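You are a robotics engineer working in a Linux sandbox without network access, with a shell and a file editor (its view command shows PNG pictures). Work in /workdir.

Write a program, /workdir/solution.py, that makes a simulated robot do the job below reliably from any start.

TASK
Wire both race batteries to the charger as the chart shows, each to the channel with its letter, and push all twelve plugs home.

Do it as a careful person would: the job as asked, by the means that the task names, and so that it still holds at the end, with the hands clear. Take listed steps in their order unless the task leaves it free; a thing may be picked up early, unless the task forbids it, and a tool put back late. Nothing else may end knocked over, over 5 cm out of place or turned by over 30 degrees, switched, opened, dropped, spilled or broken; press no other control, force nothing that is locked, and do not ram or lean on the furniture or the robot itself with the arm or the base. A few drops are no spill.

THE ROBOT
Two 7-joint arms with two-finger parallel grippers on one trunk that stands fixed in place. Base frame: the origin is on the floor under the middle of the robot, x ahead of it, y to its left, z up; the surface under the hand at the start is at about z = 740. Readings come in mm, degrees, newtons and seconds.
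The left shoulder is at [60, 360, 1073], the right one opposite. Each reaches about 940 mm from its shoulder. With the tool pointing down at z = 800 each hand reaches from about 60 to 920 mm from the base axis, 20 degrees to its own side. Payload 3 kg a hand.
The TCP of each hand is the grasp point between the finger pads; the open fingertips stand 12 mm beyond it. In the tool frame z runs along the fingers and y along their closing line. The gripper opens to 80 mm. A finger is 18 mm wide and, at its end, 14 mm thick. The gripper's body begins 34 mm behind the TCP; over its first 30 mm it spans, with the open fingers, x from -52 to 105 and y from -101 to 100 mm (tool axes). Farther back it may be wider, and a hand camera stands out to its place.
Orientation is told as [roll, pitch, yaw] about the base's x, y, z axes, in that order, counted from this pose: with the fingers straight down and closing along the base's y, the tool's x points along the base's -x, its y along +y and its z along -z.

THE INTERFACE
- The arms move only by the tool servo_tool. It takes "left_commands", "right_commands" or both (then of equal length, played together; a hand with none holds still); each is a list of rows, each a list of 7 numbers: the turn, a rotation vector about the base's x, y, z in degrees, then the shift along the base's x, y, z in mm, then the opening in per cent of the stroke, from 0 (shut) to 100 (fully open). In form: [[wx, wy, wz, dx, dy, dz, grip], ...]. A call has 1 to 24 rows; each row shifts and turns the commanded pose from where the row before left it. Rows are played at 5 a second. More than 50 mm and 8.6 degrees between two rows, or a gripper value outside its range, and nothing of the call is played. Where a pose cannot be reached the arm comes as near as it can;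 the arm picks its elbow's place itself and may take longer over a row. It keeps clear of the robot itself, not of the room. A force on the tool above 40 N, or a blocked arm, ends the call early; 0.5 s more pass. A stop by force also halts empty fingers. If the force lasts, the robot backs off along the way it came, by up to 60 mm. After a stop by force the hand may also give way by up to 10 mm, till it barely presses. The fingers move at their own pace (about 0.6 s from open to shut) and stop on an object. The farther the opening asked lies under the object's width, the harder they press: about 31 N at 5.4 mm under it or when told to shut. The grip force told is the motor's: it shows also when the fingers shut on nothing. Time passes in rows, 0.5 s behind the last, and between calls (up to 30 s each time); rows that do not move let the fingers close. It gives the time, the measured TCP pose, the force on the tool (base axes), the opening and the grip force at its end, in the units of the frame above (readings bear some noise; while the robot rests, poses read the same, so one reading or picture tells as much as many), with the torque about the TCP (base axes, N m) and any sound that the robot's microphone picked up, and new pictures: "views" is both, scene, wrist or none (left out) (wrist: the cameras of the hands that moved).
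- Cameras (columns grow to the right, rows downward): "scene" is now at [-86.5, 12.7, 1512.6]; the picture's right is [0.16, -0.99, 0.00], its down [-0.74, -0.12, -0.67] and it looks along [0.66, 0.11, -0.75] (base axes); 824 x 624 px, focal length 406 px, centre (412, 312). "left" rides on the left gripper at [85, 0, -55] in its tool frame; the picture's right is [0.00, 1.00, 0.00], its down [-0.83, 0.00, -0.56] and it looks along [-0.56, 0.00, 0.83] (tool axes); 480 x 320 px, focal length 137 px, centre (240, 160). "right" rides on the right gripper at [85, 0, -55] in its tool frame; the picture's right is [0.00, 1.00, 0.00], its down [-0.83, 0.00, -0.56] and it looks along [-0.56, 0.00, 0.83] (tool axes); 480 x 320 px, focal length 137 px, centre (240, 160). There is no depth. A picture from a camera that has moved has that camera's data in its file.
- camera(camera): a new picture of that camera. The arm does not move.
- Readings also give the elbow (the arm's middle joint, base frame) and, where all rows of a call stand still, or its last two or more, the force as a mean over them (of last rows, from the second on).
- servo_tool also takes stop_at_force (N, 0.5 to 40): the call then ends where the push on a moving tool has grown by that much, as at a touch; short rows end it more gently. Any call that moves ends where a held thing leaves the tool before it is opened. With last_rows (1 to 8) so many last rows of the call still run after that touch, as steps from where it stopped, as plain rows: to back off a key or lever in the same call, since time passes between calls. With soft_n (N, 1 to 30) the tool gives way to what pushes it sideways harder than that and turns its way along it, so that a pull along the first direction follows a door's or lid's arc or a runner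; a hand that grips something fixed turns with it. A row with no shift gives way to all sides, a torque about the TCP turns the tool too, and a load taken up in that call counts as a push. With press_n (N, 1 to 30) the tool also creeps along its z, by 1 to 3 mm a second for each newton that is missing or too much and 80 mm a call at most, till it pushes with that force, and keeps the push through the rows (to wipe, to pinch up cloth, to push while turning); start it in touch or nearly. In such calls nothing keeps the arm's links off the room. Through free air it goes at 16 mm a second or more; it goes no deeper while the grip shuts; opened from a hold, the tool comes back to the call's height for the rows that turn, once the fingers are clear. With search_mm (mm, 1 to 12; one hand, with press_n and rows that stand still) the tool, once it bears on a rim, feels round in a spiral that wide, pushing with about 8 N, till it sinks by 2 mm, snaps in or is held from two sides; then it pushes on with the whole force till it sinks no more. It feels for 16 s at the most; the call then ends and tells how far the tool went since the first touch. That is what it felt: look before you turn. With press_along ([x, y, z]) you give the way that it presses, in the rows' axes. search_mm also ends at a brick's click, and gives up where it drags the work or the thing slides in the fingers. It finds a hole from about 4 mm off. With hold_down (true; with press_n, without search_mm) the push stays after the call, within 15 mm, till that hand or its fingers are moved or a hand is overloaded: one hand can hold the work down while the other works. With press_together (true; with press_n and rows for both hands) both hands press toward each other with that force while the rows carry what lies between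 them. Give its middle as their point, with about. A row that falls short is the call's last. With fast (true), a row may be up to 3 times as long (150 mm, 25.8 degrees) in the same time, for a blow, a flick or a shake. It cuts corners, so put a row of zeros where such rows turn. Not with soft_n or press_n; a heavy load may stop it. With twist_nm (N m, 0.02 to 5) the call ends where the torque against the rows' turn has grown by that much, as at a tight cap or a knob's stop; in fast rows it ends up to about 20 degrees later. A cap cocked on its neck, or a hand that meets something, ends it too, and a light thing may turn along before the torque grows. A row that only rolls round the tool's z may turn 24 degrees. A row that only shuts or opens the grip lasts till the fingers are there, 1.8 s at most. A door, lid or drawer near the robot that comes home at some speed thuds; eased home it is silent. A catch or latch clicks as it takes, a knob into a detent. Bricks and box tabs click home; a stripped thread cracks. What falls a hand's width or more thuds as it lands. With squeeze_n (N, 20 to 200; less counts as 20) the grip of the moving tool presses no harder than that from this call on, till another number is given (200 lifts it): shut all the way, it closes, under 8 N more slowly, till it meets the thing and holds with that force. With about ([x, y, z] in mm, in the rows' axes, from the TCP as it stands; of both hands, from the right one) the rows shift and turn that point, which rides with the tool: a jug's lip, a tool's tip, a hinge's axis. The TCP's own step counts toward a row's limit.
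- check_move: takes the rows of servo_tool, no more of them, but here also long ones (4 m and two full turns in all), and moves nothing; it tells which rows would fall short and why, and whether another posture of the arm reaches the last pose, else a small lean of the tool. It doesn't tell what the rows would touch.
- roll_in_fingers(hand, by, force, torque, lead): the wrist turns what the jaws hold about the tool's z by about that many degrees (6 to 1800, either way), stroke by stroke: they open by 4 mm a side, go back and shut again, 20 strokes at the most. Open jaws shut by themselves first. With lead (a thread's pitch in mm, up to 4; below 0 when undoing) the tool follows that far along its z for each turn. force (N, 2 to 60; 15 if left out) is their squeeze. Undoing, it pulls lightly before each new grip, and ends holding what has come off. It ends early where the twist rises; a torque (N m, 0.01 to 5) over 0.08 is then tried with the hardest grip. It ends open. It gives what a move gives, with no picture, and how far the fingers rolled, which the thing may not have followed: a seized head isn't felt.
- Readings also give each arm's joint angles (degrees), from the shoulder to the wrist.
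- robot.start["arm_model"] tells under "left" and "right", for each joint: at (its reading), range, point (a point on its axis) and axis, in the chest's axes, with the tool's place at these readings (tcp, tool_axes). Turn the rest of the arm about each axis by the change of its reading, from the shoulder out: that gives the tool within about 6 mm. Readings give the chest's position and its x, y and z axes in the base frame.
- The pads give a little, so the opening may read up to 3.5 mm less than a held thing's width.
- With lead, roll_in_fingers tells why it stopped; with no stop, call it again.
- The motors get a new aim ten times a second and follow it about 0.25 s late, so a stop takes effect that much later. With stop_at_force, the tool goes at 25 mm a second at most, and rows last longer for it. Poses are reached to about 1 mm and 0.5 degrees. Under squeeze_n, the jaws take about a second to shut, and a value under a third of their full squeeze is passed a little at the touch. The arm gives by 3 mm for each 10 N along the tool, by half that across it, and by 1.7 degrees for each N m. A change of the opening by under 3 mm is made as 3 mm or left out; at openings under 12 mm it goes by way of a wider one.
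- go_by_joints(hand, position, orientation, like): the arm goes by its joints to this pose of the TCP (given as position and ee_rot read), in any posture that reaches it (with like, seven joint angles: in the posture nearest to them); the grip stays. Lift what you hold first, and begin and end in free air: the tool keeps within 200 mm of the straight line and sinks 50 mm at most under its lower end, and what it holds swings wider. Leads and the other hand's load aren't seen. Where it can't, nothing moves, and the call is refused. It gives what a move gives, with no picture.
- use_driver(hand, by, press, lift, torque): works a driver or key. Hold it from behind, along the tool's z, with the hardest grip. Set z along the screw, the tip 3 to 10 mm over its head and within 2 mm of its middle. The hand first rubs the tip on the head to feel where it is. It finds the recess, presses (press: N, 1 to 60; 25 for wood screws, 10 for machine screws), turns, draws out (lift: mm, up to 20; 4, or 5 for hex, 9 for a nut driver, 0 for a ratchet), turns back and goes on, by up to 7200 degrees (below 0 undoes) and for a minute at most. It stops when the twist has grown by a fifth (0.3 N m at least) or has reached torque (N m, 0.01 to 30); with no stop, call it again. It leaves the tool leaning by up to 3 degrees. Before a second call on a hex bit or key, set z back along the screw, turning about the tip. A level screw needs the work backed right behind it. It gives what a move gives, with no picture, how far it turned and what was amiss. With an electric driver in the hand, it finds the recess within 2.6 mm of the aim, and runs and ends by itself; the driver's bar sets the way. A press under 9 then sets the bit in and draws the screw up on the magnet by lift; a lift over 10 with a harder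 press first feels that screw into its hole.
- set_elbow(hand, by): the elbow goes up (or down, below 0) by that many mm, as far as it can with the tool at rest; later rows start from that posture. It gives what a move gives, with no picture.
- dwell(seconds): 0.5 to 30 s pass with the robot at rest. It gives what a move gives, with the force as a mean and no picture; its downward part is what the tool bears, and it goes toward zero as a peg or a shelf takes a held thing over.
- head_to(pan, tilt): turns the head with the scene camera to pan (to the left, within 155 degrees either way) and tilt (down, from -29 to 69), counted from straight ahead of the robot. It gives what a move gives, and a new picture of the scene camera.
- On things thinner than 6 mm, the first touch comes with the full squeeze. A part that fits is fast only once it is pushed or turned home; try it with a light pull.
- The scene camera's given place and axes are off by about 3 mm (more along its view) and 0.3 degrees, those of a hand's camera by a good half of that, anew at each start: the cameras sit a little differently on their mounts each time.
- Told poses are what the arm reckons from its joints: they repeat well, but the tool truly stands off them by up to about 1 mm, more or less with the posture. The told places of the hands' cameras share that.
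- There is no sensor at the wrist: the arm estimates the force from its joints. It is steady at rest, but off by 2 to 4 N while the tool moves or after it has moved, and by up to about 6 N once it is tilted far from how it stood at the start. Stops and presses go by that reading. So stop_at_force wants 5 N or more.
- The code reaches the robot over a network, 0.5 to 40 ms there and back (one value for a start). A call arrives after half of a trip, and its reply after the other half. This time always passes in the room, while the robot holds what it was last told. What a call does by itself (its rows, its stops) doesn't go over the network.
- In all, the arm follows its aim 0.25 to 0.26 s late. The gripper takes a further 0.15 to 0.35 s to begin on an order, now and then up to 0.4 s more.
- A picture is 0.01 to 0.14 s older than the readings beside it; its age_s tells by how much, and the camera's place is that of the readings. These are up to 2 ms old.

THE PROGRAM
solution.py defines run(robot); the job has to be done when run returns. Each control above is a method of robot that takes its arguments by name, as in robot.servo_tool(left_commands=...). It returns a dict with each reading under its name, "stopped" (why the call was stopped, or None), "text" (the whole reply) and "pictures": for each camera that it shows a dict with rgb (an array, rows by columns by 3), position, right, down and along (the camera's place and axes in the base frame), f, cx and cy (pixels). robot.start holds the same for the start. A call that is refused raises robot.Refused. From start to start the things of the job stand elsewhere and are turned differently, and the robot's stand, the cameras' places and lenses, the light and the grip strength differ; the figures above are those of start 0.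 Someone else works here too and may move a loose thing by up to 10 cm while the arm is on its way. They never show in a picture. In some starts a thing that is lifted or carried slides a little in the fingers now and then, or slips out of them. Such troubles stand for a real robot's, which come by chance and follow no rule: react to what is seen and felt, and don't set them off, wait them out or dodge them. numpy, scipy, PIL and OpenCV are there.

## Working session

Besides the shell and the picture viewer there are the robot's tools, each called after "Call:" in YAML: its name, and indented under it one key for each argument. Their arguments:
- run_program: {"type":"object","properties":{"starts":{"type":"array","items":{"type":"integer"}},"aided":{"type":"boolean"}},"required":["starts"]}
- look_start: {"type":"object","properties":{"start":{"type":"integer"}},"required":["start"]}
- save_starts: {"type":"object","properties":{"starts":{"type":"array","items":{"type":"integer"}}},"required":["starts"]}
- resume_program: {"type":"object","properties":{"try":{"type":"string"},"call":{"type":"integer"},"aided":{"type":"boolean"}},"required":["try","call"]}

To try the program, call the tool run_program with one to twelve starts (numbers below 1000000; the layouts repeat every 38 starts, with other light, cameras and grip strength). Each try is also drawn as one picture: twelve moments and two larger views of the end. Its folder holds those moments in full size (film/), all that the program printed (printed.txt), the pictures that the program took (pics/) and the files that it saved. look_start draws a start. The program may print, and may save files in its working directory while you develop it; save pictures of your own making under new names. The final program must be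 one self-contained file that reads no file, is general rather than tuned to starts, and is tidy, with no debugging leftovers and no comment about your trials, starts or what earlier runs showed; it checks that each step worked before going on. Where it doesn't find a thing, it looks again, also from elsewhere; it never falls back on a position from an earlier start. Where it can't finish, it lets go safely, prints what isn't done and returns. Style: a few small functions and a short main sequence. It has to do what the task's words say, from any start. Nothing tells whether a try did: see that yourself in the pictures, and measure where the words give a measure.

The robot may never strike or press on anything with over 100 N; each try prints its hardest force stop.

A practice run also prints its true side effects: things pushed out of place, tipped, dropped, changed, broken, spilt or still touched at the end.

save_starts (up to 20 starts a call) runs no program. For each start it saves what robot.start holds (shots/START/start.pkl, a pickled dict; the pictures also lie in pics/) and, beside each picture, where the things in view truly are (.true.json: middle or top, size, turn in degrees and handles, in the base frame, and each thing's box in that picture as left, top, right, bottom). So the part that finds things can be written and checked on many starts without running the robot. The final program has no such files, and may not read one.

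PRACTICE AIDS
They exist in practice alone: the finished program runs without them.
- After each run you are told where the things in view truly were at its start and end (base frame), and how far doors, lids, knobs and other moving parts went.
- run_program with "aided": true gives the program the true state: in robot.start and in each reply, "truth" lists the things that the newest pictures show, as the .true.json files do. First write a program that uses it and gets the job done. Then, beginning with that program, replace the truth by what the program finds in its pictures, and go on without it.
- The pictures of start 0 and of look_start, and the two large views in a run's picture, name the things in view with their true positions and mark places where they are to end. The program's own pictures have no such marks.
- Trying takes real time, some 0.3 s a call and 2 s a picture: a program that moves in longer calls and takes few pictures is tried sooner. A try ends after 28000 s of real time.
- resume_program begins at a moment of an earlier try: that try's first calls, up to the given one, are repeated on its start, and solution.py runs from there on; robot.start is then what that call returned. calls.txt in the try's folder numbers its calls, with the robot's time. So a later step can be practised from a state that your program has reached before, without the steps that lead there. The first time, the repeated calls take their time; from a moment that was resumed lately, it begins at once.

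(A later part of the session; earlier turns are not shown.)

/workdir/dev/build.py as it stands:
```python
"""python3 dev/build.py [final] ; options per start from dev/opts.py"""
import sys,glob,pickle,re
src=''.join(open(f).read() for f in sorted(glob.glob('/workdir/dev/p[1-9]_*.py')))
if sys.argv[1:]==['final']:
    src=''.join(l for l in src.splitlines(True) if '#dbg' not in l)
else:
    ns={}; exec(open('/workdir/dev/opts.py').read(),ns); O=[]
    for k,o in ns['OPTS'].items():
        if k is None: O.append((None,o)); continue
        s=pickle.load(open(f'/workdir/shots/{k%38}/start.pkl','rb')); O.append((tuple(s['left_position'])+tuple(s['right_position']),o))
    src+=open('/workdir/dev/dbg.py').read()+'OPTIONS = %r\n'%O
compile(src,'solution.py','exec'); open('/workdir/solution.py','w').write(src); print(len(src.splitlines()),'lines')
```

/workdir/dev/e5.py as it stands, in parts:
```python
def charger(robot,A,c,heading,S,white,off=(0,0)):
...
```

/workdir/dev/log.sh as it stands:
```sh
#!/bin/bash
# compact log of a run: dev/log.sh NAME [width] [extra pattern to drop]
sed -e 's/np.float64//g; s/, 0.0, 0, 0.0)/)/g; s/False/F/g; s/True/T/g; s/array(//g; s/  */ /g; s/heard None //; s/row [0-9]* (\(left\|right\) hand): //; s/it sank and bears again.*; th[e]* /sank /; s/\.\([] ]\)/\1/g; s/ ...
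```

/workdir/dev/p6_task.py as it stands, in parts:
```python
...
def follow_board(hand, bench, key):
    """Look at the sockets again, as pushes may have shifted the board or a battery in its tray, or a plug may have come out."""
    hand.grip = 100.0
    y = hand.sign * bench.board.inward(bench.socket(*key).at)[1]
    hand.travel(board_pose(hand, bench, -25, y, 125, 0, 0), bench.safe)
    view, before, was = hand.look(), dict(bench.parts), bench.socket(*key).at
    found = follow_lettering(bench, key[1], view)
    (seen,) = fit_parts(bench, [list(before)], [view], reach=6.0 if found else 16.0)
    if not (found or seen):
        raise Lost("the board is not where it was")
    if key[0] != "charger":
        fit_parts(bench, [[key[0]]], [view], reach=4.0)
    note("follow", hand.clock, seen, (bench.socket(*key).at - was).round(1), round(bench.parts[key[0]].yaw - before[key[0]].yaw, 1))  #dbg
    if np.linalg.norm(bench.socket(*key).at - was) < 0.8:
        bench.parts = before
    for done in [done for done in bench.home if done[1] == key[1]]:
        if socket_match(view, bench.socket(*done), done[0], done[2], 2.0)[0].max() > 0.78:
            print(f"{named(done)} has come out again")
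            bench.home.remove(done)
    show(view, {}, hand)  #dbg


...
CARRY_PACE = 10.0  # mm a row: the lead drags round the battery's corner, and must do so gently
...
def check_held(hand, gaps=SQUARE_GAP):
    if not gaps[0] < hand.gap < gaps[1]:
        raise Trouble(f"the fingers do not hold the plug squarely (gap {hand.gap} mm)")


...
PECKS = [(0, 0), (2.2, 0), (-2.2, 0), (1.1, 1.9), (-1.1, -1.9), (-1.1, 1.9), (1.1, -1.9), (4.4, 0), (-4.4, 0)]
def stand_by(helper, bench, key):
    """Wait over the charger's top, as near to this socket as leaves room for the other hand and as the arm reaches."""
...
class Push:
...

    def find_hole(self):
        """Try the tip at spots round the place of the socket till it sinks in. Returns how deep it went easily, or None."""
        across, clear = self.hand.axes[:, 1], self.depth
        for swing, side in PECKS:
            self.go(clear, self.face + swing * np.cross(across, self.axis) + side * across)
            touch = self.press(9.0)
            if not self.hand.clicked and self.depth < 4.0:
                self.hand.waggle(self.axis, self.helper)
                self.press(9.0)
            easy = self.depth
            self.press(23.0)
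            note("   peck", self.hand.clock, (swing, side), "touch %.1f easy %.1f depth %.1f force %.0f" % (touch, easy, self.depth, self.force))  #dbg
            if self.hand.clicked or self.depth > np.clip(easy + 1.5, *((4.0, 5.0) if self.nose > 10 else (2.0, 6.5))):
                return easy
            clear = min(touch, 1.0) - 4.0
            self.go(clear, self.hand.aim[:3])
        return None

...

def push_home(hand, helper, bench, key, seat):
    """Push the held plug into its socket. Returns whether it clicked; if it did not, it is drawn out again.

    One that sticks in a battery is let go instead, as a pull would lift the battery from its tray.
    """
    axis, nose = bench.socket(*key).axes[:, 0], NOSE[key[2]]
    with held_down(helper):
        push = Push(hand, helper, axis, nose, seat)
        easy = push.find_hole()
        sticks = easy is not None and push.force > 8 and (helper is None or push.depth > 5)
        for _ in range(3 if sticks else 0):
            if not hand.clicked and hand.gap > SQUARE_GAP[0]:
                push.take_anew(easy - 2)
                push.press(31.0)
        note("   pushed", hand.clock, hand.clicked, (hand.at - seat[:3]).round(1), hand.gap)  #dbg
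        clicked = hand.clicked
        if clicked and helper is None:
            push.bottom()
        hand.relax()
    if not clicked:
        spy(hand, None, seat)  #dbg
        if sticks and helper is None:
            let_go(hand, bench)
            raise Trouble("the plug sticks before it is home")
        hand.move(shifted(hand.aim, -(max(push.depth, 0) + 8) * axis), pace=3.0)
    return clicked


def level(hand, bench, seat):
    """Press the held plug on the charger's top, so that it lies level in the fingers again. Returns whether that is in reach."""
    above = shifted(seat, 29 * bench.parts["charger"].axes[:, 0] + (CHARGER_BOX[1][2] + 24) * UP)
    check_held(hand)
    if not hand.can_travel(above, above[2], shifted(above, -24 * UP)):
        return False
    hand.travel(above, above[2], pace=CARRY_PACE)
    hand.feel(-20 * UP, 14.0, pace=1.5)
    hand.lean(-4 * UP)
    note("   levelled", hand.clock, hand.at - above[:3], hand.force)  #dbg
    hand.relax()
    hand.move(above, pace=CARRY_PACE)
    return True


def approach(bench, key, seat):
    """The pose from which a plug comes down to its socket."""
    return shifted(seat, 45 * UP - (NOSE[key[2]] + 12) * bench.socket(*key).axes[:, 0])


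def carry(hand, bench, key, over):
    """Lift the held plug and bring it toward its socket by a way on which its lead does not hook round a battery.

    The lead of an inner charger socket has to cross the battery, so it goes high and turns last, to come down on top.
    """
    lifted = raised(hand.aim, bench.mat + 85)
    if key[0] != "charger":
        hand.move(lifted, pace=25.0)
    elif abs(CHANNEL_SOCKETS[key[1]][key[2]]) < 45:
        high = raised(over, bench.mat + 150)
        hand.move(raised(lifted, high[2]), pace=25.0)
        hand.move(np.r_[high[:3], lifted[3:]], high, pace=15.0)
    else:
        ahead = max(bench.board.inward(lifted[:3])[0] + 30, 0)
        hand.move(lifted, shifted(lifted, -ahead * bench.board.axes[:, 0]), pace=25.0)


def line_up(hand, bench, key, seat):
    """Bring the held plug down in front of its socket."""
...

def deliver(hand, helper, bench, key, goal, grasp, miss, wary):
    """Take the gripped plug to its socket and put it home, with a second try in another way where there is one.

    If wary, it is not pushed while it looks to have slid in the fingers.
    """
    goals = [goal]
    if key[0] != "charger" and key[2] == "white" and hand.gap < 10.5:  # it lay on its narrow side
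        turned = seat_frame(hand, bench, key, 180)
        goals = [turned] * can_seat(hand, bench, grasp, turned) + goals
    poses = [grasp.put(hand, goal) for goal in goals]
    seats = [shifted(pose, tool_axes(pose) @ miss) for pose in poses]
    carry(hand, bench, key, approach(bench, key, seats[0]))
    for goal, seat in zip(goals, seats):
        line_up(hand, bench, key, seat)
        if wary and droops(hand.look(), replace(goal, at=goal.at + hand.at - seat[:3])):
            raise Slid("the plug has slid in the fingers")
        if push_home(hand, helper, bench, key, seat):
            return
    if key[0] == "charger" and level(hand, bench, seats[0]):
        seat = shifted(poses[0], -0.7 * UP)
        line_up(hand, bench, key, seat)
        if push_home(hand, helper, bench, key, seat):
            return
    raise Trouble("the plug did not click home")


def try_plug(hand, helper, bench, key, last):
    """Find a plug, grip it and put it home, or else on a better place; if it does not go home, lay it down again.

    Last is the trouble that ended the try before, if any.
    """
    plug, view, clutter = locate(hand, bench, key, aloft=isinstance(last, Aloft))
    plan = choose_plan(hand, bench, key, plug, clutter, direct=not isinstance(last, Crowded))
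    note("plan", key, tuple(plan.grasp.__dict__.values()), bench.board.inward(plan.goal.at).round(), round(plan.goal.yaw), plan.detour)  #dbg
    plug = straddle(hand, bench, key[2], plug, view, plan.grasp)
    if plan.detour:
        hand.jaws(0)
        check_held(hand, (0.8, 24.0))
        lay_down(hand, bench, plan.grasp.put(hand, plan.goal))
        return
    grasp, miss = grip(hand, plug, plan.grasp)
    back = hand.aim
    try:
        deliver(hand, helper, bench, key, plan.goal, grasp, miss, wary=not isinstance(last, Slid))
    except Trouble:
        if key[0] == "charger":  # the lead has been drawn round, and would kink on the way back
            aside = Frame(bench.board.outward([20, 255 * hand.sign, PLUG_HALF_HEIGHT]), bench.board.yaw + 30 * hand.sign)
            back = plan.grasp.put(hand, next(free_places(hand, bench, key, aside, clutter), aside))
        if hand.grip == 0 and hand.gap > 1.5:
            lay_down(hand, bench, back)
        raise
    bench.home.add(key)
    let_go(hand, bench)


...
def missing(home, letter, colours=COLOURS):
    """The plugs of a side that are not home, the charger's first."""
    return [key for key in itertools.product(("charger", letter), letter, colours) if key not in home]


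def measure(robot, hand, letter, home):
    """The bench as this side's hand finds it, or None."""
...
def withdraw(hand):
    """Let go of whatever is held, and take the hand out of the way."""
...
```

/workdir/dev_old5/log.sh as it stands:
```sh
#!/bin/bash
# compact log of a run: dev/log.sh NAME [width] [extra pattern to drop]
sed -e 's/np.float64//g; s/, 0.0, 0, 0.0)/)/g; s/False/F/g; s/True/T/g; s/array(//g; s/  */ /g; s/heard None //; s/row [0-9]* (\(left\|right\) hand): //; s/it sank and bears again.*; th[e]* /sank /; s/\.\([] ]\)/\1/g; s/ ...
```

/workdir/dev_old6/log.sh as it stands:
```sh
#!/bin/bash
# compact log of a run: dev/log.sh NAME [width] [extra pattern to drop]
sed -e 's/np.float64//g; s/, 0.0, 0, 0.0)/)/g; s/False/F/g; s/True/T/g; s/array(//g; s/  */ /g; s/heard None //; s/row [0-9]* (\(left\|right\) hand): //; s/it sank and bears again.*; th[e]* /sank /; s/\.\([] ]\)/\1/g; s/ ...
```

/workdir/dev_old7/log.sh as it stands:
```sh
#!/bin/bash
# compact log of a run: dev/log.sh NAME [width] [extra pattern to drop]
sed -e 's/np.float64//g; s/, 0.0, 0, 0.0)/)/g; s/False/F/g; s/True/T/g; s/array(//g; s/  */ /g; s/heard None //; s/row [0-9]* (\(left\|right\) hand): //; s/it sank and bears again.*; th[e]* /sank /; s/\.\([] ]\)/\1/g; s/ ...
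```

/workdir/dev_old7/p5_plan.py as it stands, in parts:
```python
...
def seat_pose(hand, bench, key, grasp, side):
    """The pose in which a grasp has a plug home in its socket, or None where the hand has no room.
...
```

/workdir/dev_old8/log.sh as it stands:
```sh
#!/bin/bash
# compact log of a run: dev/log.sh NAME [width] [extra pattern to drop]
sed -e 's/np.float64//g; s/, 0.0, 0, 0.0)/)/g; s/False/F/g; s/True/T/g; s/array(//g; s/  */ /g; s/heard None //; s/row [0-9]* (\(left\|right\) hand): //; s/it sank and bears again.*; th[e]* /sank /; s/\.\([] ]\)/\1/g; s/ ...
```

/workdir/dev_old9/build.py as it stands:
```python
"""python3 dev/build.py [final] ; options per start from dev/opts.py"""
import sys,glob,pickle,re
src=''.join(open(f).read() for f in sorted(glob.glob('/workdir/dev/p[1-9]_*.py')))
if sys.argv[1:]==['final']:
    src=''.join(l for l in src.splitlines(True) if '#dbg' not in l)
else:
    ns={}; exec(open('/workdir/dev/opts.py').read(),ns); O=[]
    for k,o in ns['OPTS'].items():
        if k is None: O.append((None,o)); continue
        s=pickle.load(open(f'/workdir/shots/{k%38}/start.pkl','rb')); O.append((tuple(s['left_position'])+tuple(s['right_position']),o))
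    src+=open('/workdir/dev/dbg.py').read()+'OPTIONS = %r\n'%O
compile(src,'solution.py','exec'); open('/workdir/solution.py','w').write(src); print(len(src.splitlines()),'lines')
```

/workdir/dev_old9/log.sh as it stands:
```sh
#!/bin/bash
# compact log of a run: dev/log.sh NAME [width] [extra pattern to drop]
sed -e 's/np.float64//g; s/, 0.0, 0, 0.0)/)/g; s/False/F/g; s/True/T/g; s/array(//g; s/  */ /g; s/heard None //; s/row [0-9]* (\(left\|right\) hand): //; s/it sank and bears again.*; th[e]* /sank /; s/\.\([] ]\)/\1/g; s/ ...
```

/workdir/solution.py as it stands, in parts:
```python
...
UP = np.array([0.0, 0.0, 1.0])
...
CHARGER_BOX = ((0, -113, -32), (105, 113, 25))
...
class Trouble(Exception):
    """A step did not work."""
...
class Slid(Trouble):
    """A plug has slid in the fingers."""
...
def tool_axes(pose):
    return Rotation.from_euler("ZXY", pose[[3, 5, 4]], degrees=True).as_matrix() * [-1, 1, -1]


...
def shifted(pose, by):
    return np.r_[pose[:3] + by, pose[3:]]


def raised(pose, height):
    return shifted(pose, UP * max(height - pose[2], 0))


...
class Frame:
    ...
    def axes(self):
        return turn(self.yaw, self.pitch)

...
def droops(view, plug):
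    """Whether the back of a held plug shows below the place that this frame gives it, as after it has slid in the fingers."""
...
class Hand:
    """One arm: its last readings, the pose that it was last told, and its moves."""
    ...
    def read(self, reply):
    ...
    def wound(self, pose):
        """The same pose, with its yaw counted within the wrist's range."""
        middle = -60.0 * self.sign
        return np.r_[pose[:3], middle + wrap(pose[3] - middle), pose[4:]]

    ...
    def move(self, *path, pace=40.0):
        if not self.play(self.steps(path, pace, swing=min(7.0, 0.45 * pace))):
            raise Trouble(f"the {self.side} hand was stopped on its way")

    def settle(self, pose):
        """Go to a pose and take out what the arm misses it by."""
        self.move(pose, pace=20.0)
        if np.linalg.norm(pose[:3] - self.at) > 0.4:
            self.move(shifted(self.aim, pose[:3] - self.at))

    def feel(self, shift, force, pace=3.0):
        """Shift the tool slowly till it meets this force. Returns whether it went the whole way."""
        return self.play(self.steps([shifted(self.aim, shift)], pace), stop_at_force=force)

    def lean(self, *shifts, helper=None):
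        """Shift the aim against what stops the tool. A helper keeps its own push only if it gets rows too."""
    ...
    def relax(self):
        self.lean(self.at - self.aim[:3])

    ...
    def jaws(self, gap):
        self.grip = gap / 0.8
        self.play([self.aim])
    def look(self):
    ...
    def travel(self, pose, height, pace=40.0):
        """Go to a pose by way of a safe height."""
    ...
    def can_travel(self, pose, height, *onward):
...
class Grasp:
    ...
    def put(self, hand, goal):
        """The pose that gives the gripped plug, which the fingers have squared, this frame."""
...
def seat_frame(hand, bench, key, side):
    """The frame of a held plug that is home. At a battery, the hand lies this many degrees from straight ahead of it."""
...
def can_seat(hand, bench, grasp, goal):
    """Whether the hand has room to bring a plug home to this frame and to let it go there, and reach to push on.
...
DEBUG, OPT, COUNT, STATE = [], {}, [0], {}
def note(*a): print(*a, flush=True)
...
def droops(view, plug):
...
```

```bash
cd /workdir; dev/log.sh 044_start5 130 'lettering\|bottom\|follow' | head -26; echo; dev/log.sh 044_start3 130 'lettering\|bottom\|follow' | awk '/plan \(.charger., .B., .white/{f=1} f' | head -32; grep -h droop runs/044_*/printed.txt | awk '{print $2}' | sort -n | head -12 | tr '\n' ' '
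```

```text
 see#2 48.5 r 1.07 (28 -216 6) h90 e(0 -0 2) | r 1.14 (-15 -216 6) h90 e(0 -0 2) | b 0.95 (-70 -215 5) h91 e(0 0 2) | b 0.77 (-112
plan ('charger', 'B', 'red') (0, F) [31 -28 32] 0 F
 see#3 54.0 r 0.98 (-15 -215 4) h90 e(0 0 0)
 gripped 60.0 11.1 [-0.4 -0 -0.1] 0
 held: [-0 -1 -2] tilt 111 yaw -88.0
 droop 0.86
 peck 92.3 (0, 0) touch 2.2 easy 2.4 depth 3.7 force 26
 peck 102.8 (2.2, 0) touch 3.4 easy 3.6 depth 3.7 force 24
 peck 114.0 (-2.2, 0) touch 3.6 easy 3.9 depth 4.2 force 25
 peck 122.1 (1.1, 1.9) touch 4.1 easy 4.1 depth 4.6 force 27
 peck 130.0 (-1.1, -1.9) touch 4.5 easy 4.5 depth 5.1 force 25
 regrip 130.0 5.1 25
 pushed 135.1 F [-11.8 -1.1 1.1] 0.0
 held: [0 4 -27] tilt 85 yaw -78.0
red plug of channel B: the fingers do not hold the plug squarely (gap 0.0 mm)
 see#7 152.6 r 0.92 (27 -151 5) h-29 e(-0 2 -0) | r 0.62 (8 -24 6) h8 e(0 2 -0) | b 1.01 (-71 -215 5) h90 e(0 0 2) | b 0.85 (-113 
plan ('charger', 'B', 'red') (12, F, 0.0, -5, 0.0) [31 -28 32] 0 F
 see#8 160.0 r 0.81 (8 -25 7) h12 p3 e(0 1 1)
 gripped 167.7 11.1 [0.3 -0 0.9] 0
 held: [-0 -0 -0] tilt 85 yaw -90.0
 droop 1.08
 peck 192.1 (0, 0) touch 2.9 easy 7.9 depth 8.4 force 25
 regrip 192.1 8.4 25
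 pushed 200.8 T [-3.1 0.2 0.5] 10.9
 see#11 221.1 r 0.87 (18 -139 5) h-30 e(-0 2 -1) | b 1.00 (-70 -216 5) h89 e(1 -1 2) | b 0.85 (-112 -216 5) h90 e(1 -0 2) | w 1.01
plan ('B', 'B', 'red') (15, F, 8, 15, 0) [60 -250 6] -39 T

plan ('charger', 'B', 'white') (0, F) [31 -92 32] 0 F
 see#21 317.3 w 0.85 (83 -218 6) h89 p2 e(55 -435 2)
 gripped 323.3 11.3 [0.3 -0 -0.1] 0
 held: [-16 310 -27] tilt 90 yaw -180.0
INJECT ('charger', 'B', 'white') cs
 droop 0.93
 lay down at 90
white plug of channel B: the plug has slid in the fingers
 see#24 358.3 b 0.80 (-70 -215 5) h91 e(-0 -1 1) | b 0.65 (-112 -215 5) h91 e(-0 -1 1) | w 1.06 (-6 -252 6) h-51 e(8 -469 1) | w 0
plan ('charger', 'B', 'white') (12, F, 0.0, 10, 0.0) [31 -92 32] 0 F
 see#25 365.5 w 0.89 (26 -189 6) h2 e(-2 -407 2)
 gripped 374.1 11.3 [0.3 0 -0.4] 0
 ! right 375.3 the held thing left the tool; the commanded pose is no [713.2 -211.3 834.8] [1.5 0.7 0.9]
white plug of channel B: the right hand was stopped on its way
 see#27 387.6 b 0.83 (-67 -216 6) h88 e(-1 -1 1) | b 0.55 (-112 -216 6) h91 e(-1 -1 1) | w 1.08 (-2 -253 6) h-58 e(11 -470 1) | w 
plan ('charger', 'B', 'white') (12, F, 0.0, 15, 0.0) [31 -92 32] 0 F
 see#28 394.4 w 0.83 (36 -186 5) h7 p-1 e(8 -403 1)
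 gripped 402.2 11.3 [-0.2 -0 -0.1] 0
 held: [-16 308 -28] tilt 90 yaw 180.0
 droop 0.73
 peck 426.2 (0, 0) touch -3.1 easy -3.0 depth -1.7 force 24
 peck 441.2 (2.2, 0) touch -2.0 easy -1.3 depth 4.9 force 24
 pushed 441.2 F [-3.1 0.1 -4 ] 11.1
 held: [15 309 -24] tilt 90 yaw -179.0
 levelled 452.1 [-0.2 0.6 -17 ] [-4.4 -1 11.9]
 held: [-14 309 -28] tilt 90 yaw -179.0
 peck 475.2 (0, 0) touch 7.3 easy 7.3 depth 12.5 force 9
 pushed 475.2 T [4.5 -0.6 -0.3] 11.1
 see#33 496.2 b 0.67 (-83 -215 5) h97 e(-0 -0 1) | b 0.63 (-114 -214 6) h89 e(-0 -1 1) | w 1.03 (-29 -179 6) h-62 e(-10 -397 1)
plan ('B', 'B', 'white') (15, F, 0.0, -20, 0.0) [-86 -100 25] -89 F
 see#34 506.1 w 0.75 (-29 -180 10) h-62 p17 e(-10 -398 5)
 gripped 514.4 11.3 [2.2 -0 5 ] 15
0.56 0.68 0.73 0.82 0.85 0.86 0.86 0.90 0.93 0.93 0.95 0.96 
```

```bash
cd /workdir; cp -r dev dev_old10; python3 - <<'E'
def sub(f,a,b):
    s=open(f).read(); assert s.count(a)==1,(f,a,s.count(a)); open(f,'w').write(s.replace(a,b))
f='dev/p6_task.py'
s=open(f).read()
a=s.index('def level'); b=s.index('def approach')
s=s[:a]+'''def level(hand, bench, seat):
    """Press the held plug on the charger's top with an eased grip, till it lies level and flush with the fingertips.

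    Returns whether that is in reach.
    """
    down = shifted(seat, 21 * bench.parts["charger"].axes[:, 0] + (CHARGER_BOX[1][2] + 4.5) * UP)
    above = shifted(down, 18 * UP)
    check_held(hand)
    if not hand.can_travel(above, above[2], shifted(down, -6 * UP)):
        return False
    hand.travel(above, above[2], pace=CARRY_PACE)
    hand.feel(-20 * UP, 6.0, pace=1.5)
    note("   touch", hand.clock, hand.at - down[:3], hand.force, hand.gap)  #dbg
    hand.jaws(hand.gap - OPT.get('ease', 0.3))
    note("   eased", hand.clock, hand.at - down[:3], hand.force, hand.gap, hand.robot.dwell(seconds=0.5)[hand.side + '_gripper_force'])  #dbg
    rest = hand.force
    for _ in range(12):
        if not hand.lean(-2 * UP) or (hand.force - rest) @ UP > 18:
            break
        note("     down", hand.at - down[:3], hand.force - rest, hand.gap)  #dbg
    note("   levelled", hand.clock, hand.at - down[:3], hand.force - rest, hand.gap)  #dbg
    hand.jaws(0)
    hand.relax()
    hand.move(above, pace=CARRY_PACE)
    return True


'''+s[b:]
open(f,'w').write(s)
sub(f,'''    def find_hole(self):''','''    def find_hole(self, pecks):''')
sub(f,'for swing, side in PECKS:','for swing, side in pecks:')
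sub(f,'def push_home(hand, helper, bench, key, seat):','def push_home(hand, helper, bench, key, seat, pecks=PECKS):')
sub(f,'push.find_hole()','push.find_hole(pecks)')
sub(f,'push.depth > 5)','push.depth > min(6.0, 0.6 * nose))')
s=open(f).read()
a=s.index('def deliver'); b=s.index('def try_plug')
s=s[:a]+'''def seat_pose(hand, goal, grasp, miss):
    pose = grasp.put(hand, goal)
    return shifted(pose, tool_axes(pose) @ miss)


def has_slid(hand, goal, seat):
    return droops(hand.look(), replace(goal, at=goal.at + hand.at - seat[:3]))


def into_charger(hand, helper, bench, key, goal, grasp, miss, wary):
    """Put the gripped plug home in the charger. One that has slid or misses its hole is first set right in the fingers."""
    seat = seat_pose(hand, goal, grasp, miss)
    carry(hand, bench, key, approach(bench, key, seat))
    line_up(hand, bench, key, seat)
    slid = wary and has_slid(hand, goal, seat)
    if not slid and push_home(hand, helper, bench, key, seat, PECKS[:1]):
        return
    if level(hand, bench, grasp.put(hand, goal)):
        seat = shifted(grasp.put(hand, goal), -0.7 * UP)
    elif slid:
        raise Slid("the plug has slid in the fingers")
    line_up(hand, bench, key, seat)
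    if not push_home(hand, helper, bench, key, seat):
        raise Trouble("the plug did not click home")


def into_battery(hand, helper, bench, key, goal, grasp, miss, wary):
    """Put the gripped plug home in the battery. A white one that lay on its narrow side is tried from two sides."""
    goals = [goal]
    if key[2] == "white" and hand.gap < 10.5:
        turned = seat_frame(hand, bench, key, 180)
        goals = [turned] * can_seat(hand, bench, grasp, turned) + goals
    hand.move(raised(hand.aim, bench.mat + 85), pace=25.0)
    for goal in goals:
        seat = seat_pose(hand, goal, grasp, miss)
        line_up(hand, bench, key, seat)
        if wary and has_slid(hand, goal, seat):
            raise Slid("the plug has slid in the fingers")
        if push_home(hand, helper, bench, key, seat):
            return
    raise Trouble("the plug did not click home")


'''+s[b:]
open(f,'w').write(s)
sub(f,'''        deliver(hand, helper, bench, key, plan.goal, grasp, miss, wary=not isinstance(last, Slid))
''','''        deliver = into_charger if key[0] == "charger" else into_battery
        deliver(hand, helper, bench, key, plan.goal, grasp, miss, wary=not isinstance(last, Slid))
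''')
sub(f,'''    if key[0] != "charger":
        hand.move(lifted, pace=25.0)
    elif abs(''','''    if abs(''')
sub(f,'bring it toward its socket by a way','bring it toward the charger by a way')
sub(f,'of an inner charger socket','of an inner socket')
E
cat > dev/inject2.py <<'E'
_grip = grip
def grip(hand, plug, grasp):
    slide, pivot = OPT['slide'], OPT['pivot']
    if pivot or slide:
        hand.settle(shifted(hand.wound(replace(grasp, lean=grasp.lean - pivot).pose(plug)), (slide - 2.3 * (pivot > 0)) * UP))
        hand.jaws(0); note('INJECT', slide, pivot, hand.gap)
        return grasp, np.zeros(3)
    return _grip(hand, plug, grasp)
def _run(robot):
    hands, home = {"A": Hand(robot, "left"), "B": Hand(robot, "right")}, set()
    for hand in hands.values():
        withdraw(hand)
    letter = OPT['side']; hand, other = hands[letter], hands['AB'.replace(letter, '')]
    bench = measure(robot, hand, letter, home)
    key = ('charger', letter, OPT['colour'])
    try:
        stand_by(other, bench, key); try_plug(hand, other, bench, key, None)
    except Trouble as t:
        print('side', letter, ':', t)
    print('not home:', missing(home, letter, [OPT['colour']]))
E
cat > dev/opts.py <<'E'
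def o(side,colour,slide,pivot,ease): return dict(side=side,colour=colour,slide=slide,pivot=pivot,ease=ease)
OPTS={37:o('B','red',6,22,0.3),1:o('B','red',2.3,22,0.3),2:o('A','black',6,22,1.2),3:o('B','white',6,22,0.0),4:o('A','white',2.3,22,0.6)}
E
python3 dev/build.py; cat dev/inject2.py >> solution.py
```

```text
1461 lines
```

Call:
run_program:
  starts: [37,1,2,3,4]
  aided: true

```text
start 37: the program ran to its end; ended at 72 s after 53 calls; force stops 0; side effects: duo plus lead b x is still touched; picture: runs/045_start37/film.png
truly, at the start (base frame, mm): red lead middle [658.0, 317.0, 752.0]; red plug middle [638.0, 224.0, 754.0], turned -180.0 degrees; red plug middle [680.0, 224.0, 754.0], turned -180.0 degrees; white lead middle [756.0, 318.0, 752.0]; white plug middle [736.0, 227.0, 754.0], turned -180.0 degrees; white plug middle [778.0, 228.0, 754.0], turned -180.0 degrees; black lead middle [854.0, 319.0, 752.0]; black plug middle [834.0, 225.0, 754.0], turned -180.0 degrees; black plug middle [876.0, 225.0, 754.0], turned -180.0 degrees; black lead middle [663.0, -299.0, 752.0]; black plug middle [641.0, -205.0, 754.0], turned 0.0 degrees; black plug middle [683.0, -205.0, 754.0], turned 0.0 degrees; red lead middle [761.0, -298.0, 752.0]; red plug middle [739.0, -205.0, 754.0], turned 0.0 degrees; red plug middle [781.0, -204.0, 754.0], turned 0.0 degrees; white lead middle [859.0, -297.0, 752.0]
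truly, at the end (base frame, mm): red lead middle [658.0, 317.0, 752.0]; red plug middle [638.0, 224.0, 754.0], turned -180.0 degrees; red plug middle [680.0, 224.0, 754.0], turned -180.0 degrees; white lead middle [756.0, 318.0, 752.0]; white plug middle [736.0, 227.0, 754.0], turned -180.0 degrees; white plug middle [778.0, 228.0, 754.0], turned -180.0 degrees; black lead middle [854.0, 319.0, 752.0]; black plug middle [834.0, 225.0, 754.0], turned -180.0 degrees; black plug middle [876.0, 225.0, 754.0], turned -180.0 degrees; black lead middle [663.0, -299.0, 752.0]; black plug middle [641.0, -205.0, 754.0], turned 0.0 degrees; black plug middle [683.0, -205.0, 754.0], turned 0.0 degrees; red lead middle [696.0, -180.0, 753.0]; red plug middle [750.0, -249.0, 760.0], turned -118.0 degrees; red plug middle [796.0, -170.0, 754.0], turned -83.0 degrees; white lead middle [859.0, -297.0, 752.0]
options {'side': 'B', 'colour': 'red', 'slide': 6, 'pivot': 22, 'ease': 0.3}
survey 29.9 [11, 17, 17] [ 0.9 -1.1  1.4 -0.  -0.   0. ] {'A': ([664.9, 73.5, 773.5], np.float64(0.4)), 'B': ([665.9, -90.8, 773.5], np.float64(0.3)), 'charger': ([782.1, 9.9, 780.5], np.float64(0.4))}
  see#1 44.1 r 0.98 (27 -216 5) h91 p-0 e(-1 -2 -0) | r 1.02 (-15 -216 6) h91 p0 e(-1 -1 0) | b 0.69 (-113 -215 5) h91 p-0 e(-1 -1 -0) | b 0.75 (-71 -215 5) h91 p0 e(-1 -0 -0) | w 0.75 (126 -218 5) h89 p0 e(101 -435 -0) | w 0.84 (84 -218 6) h89 p0 e(58 -435 0)
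plan ('charger', 'B', 'red') (0, False, 0.0, 0, 0.0) [ 31. -28.  32.] 0 False
  see#2 49.0 r 0.84 (-15 -216 6) h91 p0 e(-1 -1 0)
INJECT 6 22 10.8
   out of reach right 62.2 [741.1 -17.7 896.7]
   short [743.8 -18.3 898.5  19.7   4.7   0. ] [741.1 -17.7 896.7] 63.1
   lay down at 125
side B : the right hand was stopped on its way
not home: [('charger', 'B', 'red'), ('B', 'B', 'red')]

start 1: the program ran to its end; ended at 123 s after 121 calls; force stops 0; side effects: none; picture: runs/045_start1/film.png
truly, at the start (base frame, mm): red lead middle [588.0, 271.0, 752.0]; red plug middle [569.0, 177.0, 754.0], turned -179.0 degrees; red plug middle [611.0, 178.0, 754.0], turned -179.0 degrees; white lead middle [686.0, 272.0, 752.0]; white plug middle [667.0, 181.0, 754.0], turned -179.0 degrees; white plug middle [709.0, 182.0, 754.0], turned -179.0 degrees; black lead middle [784.0, 274.0, 752.0]; black plug middle [765.0, 180.0, 754.0], turned -179.0 degrees; black plug middle [807.0, 180.0, 754.0], turned -179.0 degrees; black lead middle [597.0, -345.0, 752.0]; black plug middle [574.0, -252.0, 754.0], turned 1.0 degrees; black plug middle [616.0, -251.0, 754.0], turned 1.0 degrees; red lead middle [695.0, -344.0, 752.0]; red plug middle [672.0, -251.0, 754.0], turned 1.0 degrees; red plug middle [714.0, -250.0, 754.0], turned 1.0 degrees; white lead middle [792.0, -343.0, 752.0]
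truly, at the end (base frame, mm): red lead middle [590.0, 269.0, 752.0]; red plug middle [574.0, 175.0, 754.0], turned -177.0 degrees; red plug middle [616.0, 176.0, 754.0], turned -177.0 degrees; white lead middle [688.0, 272.0, 752.0]; white plug middle [672.0, 180.0, 754.0], turned -177.0 degrees; white plug middle [714.0, 181.0, 754.0], turned -177.0 degrees; black lead middle [786.0, 274.0, 752.0]; black plug middle [770.0, 180.0, 754.0], turned -176.0 degrees; black plug middle [812.0, 181.0, 754.0], turned -177.0 degrees; black lead middle [605.0, -347.0, 752.0]; black plug middle [586.0, -254.0, 754.0], turned -3.0 degrees; black plug middle [629.0, -253.0, 754.0], turned -2.0 degrees; red lead middle [651.0, -106.0, 771.0]; red plug middle [721.0, -64.0, 781.0], turned -95.0 degrees; red plug middle [725.0, -188.0, 756.0], turned -123.0 degrees; white lead middle [801.0, -342.0, 752.0]
3.6]
     step [ -1.4   1.8 -12. ] [-19.6  -3.2   0.4] [ 6.8 -0.3 20.5]
     step [  0.3   1.5 -12.5] [-19.   -4.1   0.4] [ 8.9 -3.6 17.4]
     step [  0.5   1.5 -12.4] [-24.2  -5.3   3. ] [ 5.2  2.  23.1]
     step [  1.7   1.7 -12.2] [-21.6  -2.5   0.3] [10.8 -2.9 17.4]
     step [  2.6   1.3 -12. ] [-23.8  -1.4   1.4] [ 8.4 -0.4 19.8]
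     step [  2.8   1.3 -12. ] [-23.8  -1.7   2. ] [ 8.   0.2 20.5]
     step [  3.4   1.5 -12.1] [-25.6  -1.9   2.3] [ 8.6  0.1 20.1]
     step [  4.8   1.3 -11.8] [-25.5  -3.9   2.5] [ 9.8 -1.  18.5]
     step [  5.3   1.3 -11.8] [-25.6  -1.9   1.1] [10.9 -1.5 17.9]
     step [  5.7   1.4 -11.7] [-28.1  -3.1   4. ] [10.2 -1.  18.6]
     step [  9.7   0.9 -11.6] [-20.7  -0.7   0. ] [13.5 -2.8 18.5]
   regrip 114.8 23.7 21
   pushed 119.8 False [-16.9   0.4 -11.4] 0.0
  see#4 120.5 
   held: truth-want [33. -1. 11.] tilt 176 yaw -95.0
side B : the fingers do not hold the plug squarely (gap 0.0 mm)
not home: [('charger', 'B', 'red'), ('B', 'B', 'red')]

start 2: the program ran to its end; ended at 153 s after 147 calls; force stops 1, the hardest at 40 N; side effects: none; picture: runs/045_start2/film.png
truly, at the start (base frame, mm): red lead middle [589.0, 257.0, 752.0]; red plug middle [568.0, 163.0, 754.0], turned 180.0 degrees; red plug middle [610.0, 163.0, 754.0], turned 180.0 degrees; white lead middle [687.0, 257.0, 752.0]; white plug middle [666.0, 166.0, 754.0], turned 180.0 degrees; white plug middle [708.0, 166.0, 754.0], turned 180.0 degrees; black lead middle [785.0, 256.0, 752.0]; black plug middle [764.0, 163.0, 754.0], turned 180.0 degrees; black plug middle [806.0, 163.0, 754.0], turned 180.0 degrees; black lead middle [588.0, -360.0, 752.0]; black plug middle [567.0, -266.0, 754.0], turned 0.0 degrees; black plug middle [609.0, -266.0, 754.0], turned 0.0 degrees; red lead middle [686.0, -360.0, 752.0]; red plug middle [665.0, -266.0, 754.0], turned 0.0 degrees; red plug middle [707.0, -266.0, 754.0], turned 0.0 degrees; white lead middle [784.0, -360.0, 752.0]
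truly, at the end (base frame, mm): red lead middle [590.0, 257.0, 752.0]; red plug middle [570.0, 163.0, 754.0], turned -179.0 degrees; red plug middle [612.0, 163.0, 754.0], turned -179.0 degrees; white lead middle [688.0, 257.0, 752.0]; white plug middle [668.0, 166.0, 754.0], turned -179.0 degrees; white plug middle [710.0, 166.0, 754.0], turned -179.0 degrees; black lead middle [673.0, 93.0, 760.0]; black plug middle [704.0, 8.0, 781.0], turned -90.0 degrees; black plug middle [796.0, 147.0, 754.0], turned -73.0 degrees; black lead middle [589.0, -359.0, 752.0]; black plug middle [569.0, -266.0, 754.0], turned -1.0 degrees; black plug middle [610.0, -266.0, 754.0], turned -1.0 degrees; red lead middle [686.0, -360.0, 752.0]; red plug middle [666.0, -266.0, 754.0], turned -1.0 degrees; red plug middle [708.0, -266.0, 754.0], turned -1.0 degrees; white lead middle [784.0, -360.0, 752.0]
2.7] [-21.    2.2   4.9] [ 1.8 -0.3 23.6]
     step [-15.2  -0.6  -2.7] [-23.8   2.    4.6] [ 7.4  4.1 13.9]
   peck 135.1 (2.2, 0) touch -2.0 easy -1.8 depth -1.2 force 24
     step [-17.9   0.8   2. ] [ 0.3 -1.3 -0.7] [-0.9 -2.3 28.7]
     step [-16.5   1.    2.1] [-0.4 -0.6  0.3] [-1.8 -0.7 24.5]
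     step [-14.9   0.1   2.6] [-2.3 -1.7  3.1] [ 1.3  0.1 24.2]
     step [-13.3  -0.6   3.4] [-3.8 -1.7  3.2] [ 5.6  4.6 15.2]
     step [-11.8  -0.7   3.4] [-4.4 -2.3  3.1] [ 1.  -1.3 26.7]
     step [-9.  -0.6  3.4] [-2.5 -3.1  2.1] [ 1.6  0.1 24. ]
     step [-7.6 -0.8  3.6] [-4.3 -2.7  1.6] [ 6.4  5.3 14. ]
     step [-7.2 -0.9  3.7] [-8.8 -2.3  4.8] [ 2.9  1.1 22.2]
     step [-6.1 -1.   3.5] [-9.8 -1.9  4. ] [ 1.7  0.6 22.5]
     step [-5.7 -0.7  3.6] [-13.   -0.4   6. ] [ 0.3 -2.  27.7]
     step [-2.3 -0.7  3.5] [-5.8 -0.6  2. ] [-1.3 -1.7 26.8]
   peck 144.5 (-2.2, 0) touch 6.8 easy 7.9 depth 11.7 force 6
   pushed 144.5 True [-2.3 -0.7  3.5] 10.8
not home: [('A', 'A', 'black')]

start 3: the program ran to its end; ended at 100 s after 90 calls; force stops 0; side effects: none; picture: runs/045_start3/film.png
truly, at the start (base frame, mm): red lead middle [614.0, 287.0, 752.0]; red plug middle [593.0, 193.0, 754.0], turned -180.0 degrees; red plug middle [635.0, 193.0, 754.0], turned -180.0 degrees; white lead middle [712.0, 287.0, 752.0]; white plug middle [691.0, 196.0, 754.0], turned -180.0 degrees; white plug middle [733.0, 196.0, 754.0], turned -180.0 degrees; black lead middle [810.0, 287.0, 752.0]; black plug middle [789.0, 193.0, 754.0], turned -180.0 degrees; black plug middle [831.0, 193.0, 754.0], turned -180.0 degrees; black lead middle [615.0, -330.0, 752.0]; black plug middle [594.0, -236.0, 754.0], turned 0.0 degrees; black plug middle [636.0, -236.0, 754.0], turned 0.0 degrees; red lead middle [713.0, -330.0, 752.0]; red plug middle [692.0, -236.0, 754.0], turned 0.0 degrees; red plug middle [734.0, -236.0, 754.0], turned 0.0 degrees; white lead middle [811.0, -329.0, 752.0]
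truly, at the end (base frame, mm): red lead middle [614.0, 287.0, 752.0]; red plug middle [594.0, 193.0, 754.0], turned -179.0 degrees; red plug middle [636.0, 193.0, 754.0], turned -180.0 degrees; white lead middle [713.0, 287.0, 752.0]; white plug middle [692.0, 196.0, 754.0], turned -179.0 degrees; white plug middle [734.0, 196.0, 754.0], turned -179.0 degrees; black lead middle [810.0, 287.0, 752.0]; black plug middle [790.0, 193.0, 754.0], turned -179.0 degrees; black plug middle [832.0, 193.0, 754.0], turned -179.0 degrees; black lead middle [616.0, -330.0, 752.0]; black plug middle [596.0, -236.0, 754.0], turned -1.0 degrees; black plug middle [637.0, -236.0, 754.0], turned 0.0 degrees; red lead middle [713.0, -329.0, 752.0]; red plug middle [693.0, -235.0, 754.0], turned -1.0 degrees; red plug middle [735.0, -235.0, 754.0], turned 0.0 degrees; white lead middle [694.0, -211.0, 756.0]
.8] [-12.6  -1.8  -4.6] [ 7.3 -6.1 15.4]
     step [-6.3 -0.1 -3.3] [-16.8  -2.5  -1.5] [ 3.2 -1.8 19.2]
     step [-5.8 -0.2 -4. ] [-17.   -2.   -0.8] [ 4.  -2.1 19.1]
     step [-4.6 -0.1 -4.4] [-17.6  -2.2  -2. ] [ 2.2 -0.2 21.2]
     step [-3.4  0.1 -4.4] [-18.7  -2.6  -0.5] [ 0.6  1.  22.2]
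     step [-2.1 -0.2 -4.3] [-19.9  -1.7  -1.8] [ 3.1 -0.8 20.5]
     step [-0.6 -0.2 -4.8] [-20.9  -1.2  -2.1] [ 2.3  0.9 21.2]
     step [-0.1 -0.2 -4.8] [-21.2  -1.4  -1.2] [ 3.7 -0.8 20.1]
     step [ 0.5 -0.2 -4.6] [-22.1  -1.5  -1.6] [ 5.9 -2.7 18. ]
     step [ 1.6 -0.5 -4.5] [-20.   -1.3  -5.4] [ 9.2 -6.1 14.2]
     step [ 2.5 -0.4 -4.9] [-23.1  -2.8   1.1] [-0.3  3.9 25.8]
   peck 91.0 (0, 0) touch -0.7 easy 0.4 depth 10.5 force 23
   regrip 91.0 10.5 23
   pushed 96.8 False [-9.1 -0.1 -4.9] 0.0
  see#4 97.5 
   held: truth-want [ 19. 309. -22.] tilt 90 yaw -179.0
side B : the fingers do not hold the plug squarely (gap 0.0 mm)
not home: [('charger', 'B', 'white'), ('B', 'B', 'white')]

start 4: the program ran to its end; ended at 141 s after 134 calls; force stops 0; side effects: none; picture: runs/045_start4/film.png
truly, at the start (base frame, mm): red lead middle [649.0, 338.0, 752.0]; red plug middle [630.0, 244.0, 754.0], turned -179.0 degrees; red plug middle [672.0, 245.0, 754.0], turned -179.0 degrees; white lead middle [747.0, 340.0, 752.0]; white plug middle [728.0, 249.0, 754.0], turned -179.0 degrees; white plug middle [770.0, 250.0, 754.0], turned -179.0 degrees; black lead middle [845.0, 342.0, 752.0]; black plug middle [826.0, 248.0, 754.0], turned -179.0 degrees; black plug middle [868.0, 249.0, 754.0], turned -179.0 degrees; black lead middle [661.0, -278.0, 752.0]; black plug middle [638.0, -185.0, 754.0], turned 1.0 degrees; black plug middle [680.0, -184.0, 754.0], turned 1.0 degrees; red lead middle [759.0, -276.0, 752.0]; red plug middle [736.0, -183.0, 754.0], turned 1.0 degrees; red plug middle [778.0, -182.0, 754.0], turned 1.0 degrees; white lead middle [857.0, -274.0, 752.0]
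truly, at the end (base frame, mm): red lead middle [654.0, 339.0, 752.0]; red plug middle [638.0, 245.0, 754.0], turned -176.0 degrees; red plug middle [680.0, 245.0, 754.0], turned -177.0 degrees; white lead middle [687.0, 118.0, 777.0]; white plug middle [765.0, 56.0, 756.0], turned -99.0 degrees; white plug middle [772.0, 190.0, 757.0], turned -59.0 degrees; black lead middle [850.0, 341.0, 752.0]; black plug middle [834.0, 247.0, 754.0], turned -176.0 degrees; black plug middle [876.0, 248.0, 754.0], turned -177.0 degrees; black lead middle [663.0, -278.0, 752.0]; black plug middle [643.0, -184.0, 754.0], turned -2.0 degrees; black plug middle [685.0, -184.0, 754.0], turned -1.0 degrees; red lead middle [761.0, -276.0, 752.0]; red plug middle [741.0, -183.0, 754.0], turned -2.0 degrees; red plug middle [783.0, -182.0, 754.0], turned -2.0 degrees; white lead middle [858.0, -275.0, 752.0]
  15. ]
     step [-8.5 -0.9  0.1] [-7.6  1.5  0.6] [6.9 5.5 9.8]
     step [-8.4 -1.  -0.3] [-12.    0.8   2.3] [ 3.7  3.2 14.8]
     step [-8.3 -1.5 -1.3] [-18.8   3.1   3.4] [-0.7  0.8 16.8]
     step [-8.1 -1.5 -1.5] [-22.7   3.7   6.1] [ 0.1 -0.5 19.7]
     step [-7.  -1.3 -1.5] [-21.8   0.9   2.5] [ 6.7  5.3 11.4]
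     step [-6.7 -1.3 -1.6] [-21.4   0.9   1.7] [ 3.5  3.5 14. ]
     step [-4.9 -1.6 -1.9] [-21.2   1.1   1.2] [ 5.2  2.5 14.2]
     step [-4.8 -1.6 -1.9] [-22.3   1.1  -1. ] [ 4.8  2.7 12.9]
     step [-3.7 -1.7 -2.5] [-22.9   1.4   0. ] [ 5.6  3.3 12.5]
     step [-2.8 -1.6 -2.3] [-21.    0.7  -3.2] [7.8 4.  9.4]
     step [-1.8 -1.9 -2.2] [-24.6   1.6   1.6] [ 5.9  2.5 12.7]
   peck 132.4 (0, 0) touch -0.5 easy -0.4 depth 6.2 force 25
   regrip 132.4 6.2 25
   pushed 137.5 False [-10.8  -2.3  -1.9] 0.0
  see#6 138.2 
   held: truth-want [ 10.  -1. -24.] tilt 82 yaw -99.0
side A : the plug did not click home
not home: [('charger', 'A', 'white'), ('A', 'A', 'white')]
```

```bash
cd /workdir; for s in 37 1 2 3 4; do echo == $s; dev/log.sh 045_start$s 130 'see#\|plan'; done
```

```text
== 37
INJECT 6 22 10.8
 out of reach right 62.2 [741.1 -17.7 896.7]
 short [743.8 -18.3 898.5 19.7 4.7 0 ] [741.1 -17.7 896.7] 63.1
 lay down at 125
side B : the right hand was stopped on its way
not home: [('charger', 'B', 'red'), ('B', 'B', 'red')]
== 1
INJECT 2.3 22 11.2
 held: [4 -0 -1] tilt 112 yaw -91.0
 droop 0.84
 peck 93.0 (0, 0) touch -1.1 easy -0.3 depth 10.7 force 24
 regrip 93.0 10.7 24
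 regrip 114.8 23.7 21
 pushed 119.8 F [-16.9 0.4 -11.4] 0.0
 held: [33 -1 11] tilt 176 yaw -95.0
side B : the fingers do not hold the plug squarely (gap 0.0 mm)
not home: [('charger', 'B', 'red'), ('B', 'B', 'red')]
== 2
INJECT 6 22 10.4
 held: [6 0 -4] tilt 112 yaw -91.0
 droop 1.26
 ! left 82.7 the force on the tool passed its limit at 40 N (the re [683.7 7.8 785.9] [-4.5 0.2 1.9]
 ! right 82.7 the force on the tool passed its limit at 40 N (the re [751.5 -121.5 821.8] [2.7 1.5 0.1]
 peck 82.7 (0, 0) touch -3.2 easy -2.9 depth -1.0 force 4
 pushed 83.5 F [-20.9 -0.7 -2.6] 10.4
 held: [5 0 -4] tilt 117 yaw -90.0
 touch 92.0 [0.1 -0.1 12 ] [-1 -0.2 0.4] 10.4
 eased 93.2 [0 -0 12] [-1 -0.4 0.2] 11.2 13.5
 down [0 -0.1 11.9] [-1.2 0.7 3.5] 11.2
 down [0.5 -0.2 11.5] [-1 1.1 5.9] 11.2
 down [1.2 -0.4 11 ] [1 1.5 6.3] 11.2
 down [1.9 -0.5 10.4] [0 1.2 8.6] 11.2
 down [2 -0.6 9.6] [1.5 1.4 10.2] 11.2
 down [2.5 -0.6 9 ] [-1.1 2.8 13.2] 11.2
 down [3 -0.9 8.3] [-0.3 1.1 13.9] 11.2
 down [3.8 -0.7 6.6] [1.5 2.5 15.1] 11.5
 down [4.1 -0.7 5.3] [3.9 0.5 14.5] 11.5
 levelled 101.3 [4.1 -0.7 4.7] [0.6 1.8 18.6] 11.2
 held: [5 0 -3] tilt 90 yaw -90.0
 peck 124.1 (0, 0) touch -3.0 easy -2.9 depth -2.3 force 23
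 peck 135.1 (2.2, 0) touch -2.0 easy -1.8 depth -1.2 force 24
 peck 144.5 (-2.2, 0) touch 6.8 easy 7.9 depth 11.7 force 6
 pushed 144.5 T [-2.3 -0.7 3.5] 10.8
not home: [('A', 'A', 'black')]
== 3
INJECT 6 22 11.1
 held: [-17 310 -28] tilt 90 yaw -180.0
 droop 0.80
 peck 91.0 (0, 0) touch -0.7 easy 0.4 depth 10.5 force 23
 regrip 91.0 10.5 23
 pushed 96.8 F [-9.1 -0.1 -4.9] 0.0
 held: [19 309 -22] tilt 90 yaw -179.0
side B : the fingers do not hold the plug squarely (gap 0.0 mm)
not home: [('charger', 'B', 'white'), ('B', 'B', 'white')]
== 4
INJECT 2.3 22 11.0
 held: [3 0 -2] tilt 112 yaw -89.0
 droop 1.07
 peck 86.1 (0, 0) touch -2.3 easy -1.9 depth 0.7 force 23
 pushed 86.8 F [-15.1 -0.6 0.3] 11.0
 held: [2 -0 -2] tilt 113 yaw -89.0
 touch 95.9 [-0.2 -0.3 6.8] [-0.5 1.6 -0.2] 11.0
 eased 97.1 [-0.2 -0.3 6.8] [-0.3 1.4 -0.5] 11.8 6.5
 down [-0.1 -0.4 6.7] [0.7 0 1.9] 11.8
 down [0.4 -0.4 5.9] [-0.1 0.2 4.7] 11.8
 down [0.9 -0.5 5.1] [0.7 0.4 6.1] 11.8
 down [1.4 -0.4 4 ] [1.4 0.3 6.6] 11.8
 down [1.1 -0.7 1.6] [1.3 -0.4 7.7] 11.8
 down [1.1 -0.5 0.5] [-0.3 0.5 10.1] 11.8
 down [1.2 -0.6 0.5] [-2 1.1 13.4] 11.8
 down [1.2 -0.6 0.5] [-3.6 2 16.2] 11.8
 down [1.2 -0.6 0.5] [0.7 1 15.2] 11.8
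 levelled 105.3 [1.3 -0.6 0.5] [-3.6 2.8 19.4] 11.8
 held: [3 -0 1] tilt 97 yaw -88.0
 peck 132.4 (0, 0) touch -0.5 easy -0.4 depth 6.2 force 25
 regrip 132.4 6.2 25
 pushed 137.5 F [-10.8 -2.3 -1.9] 0.0
 held: [10 -1 -24] tilt 82 yaw -99.0
side A : the plug did not click home
not home: [('charger', 'A', 'white'), ('A', 'A', 'white')]
```

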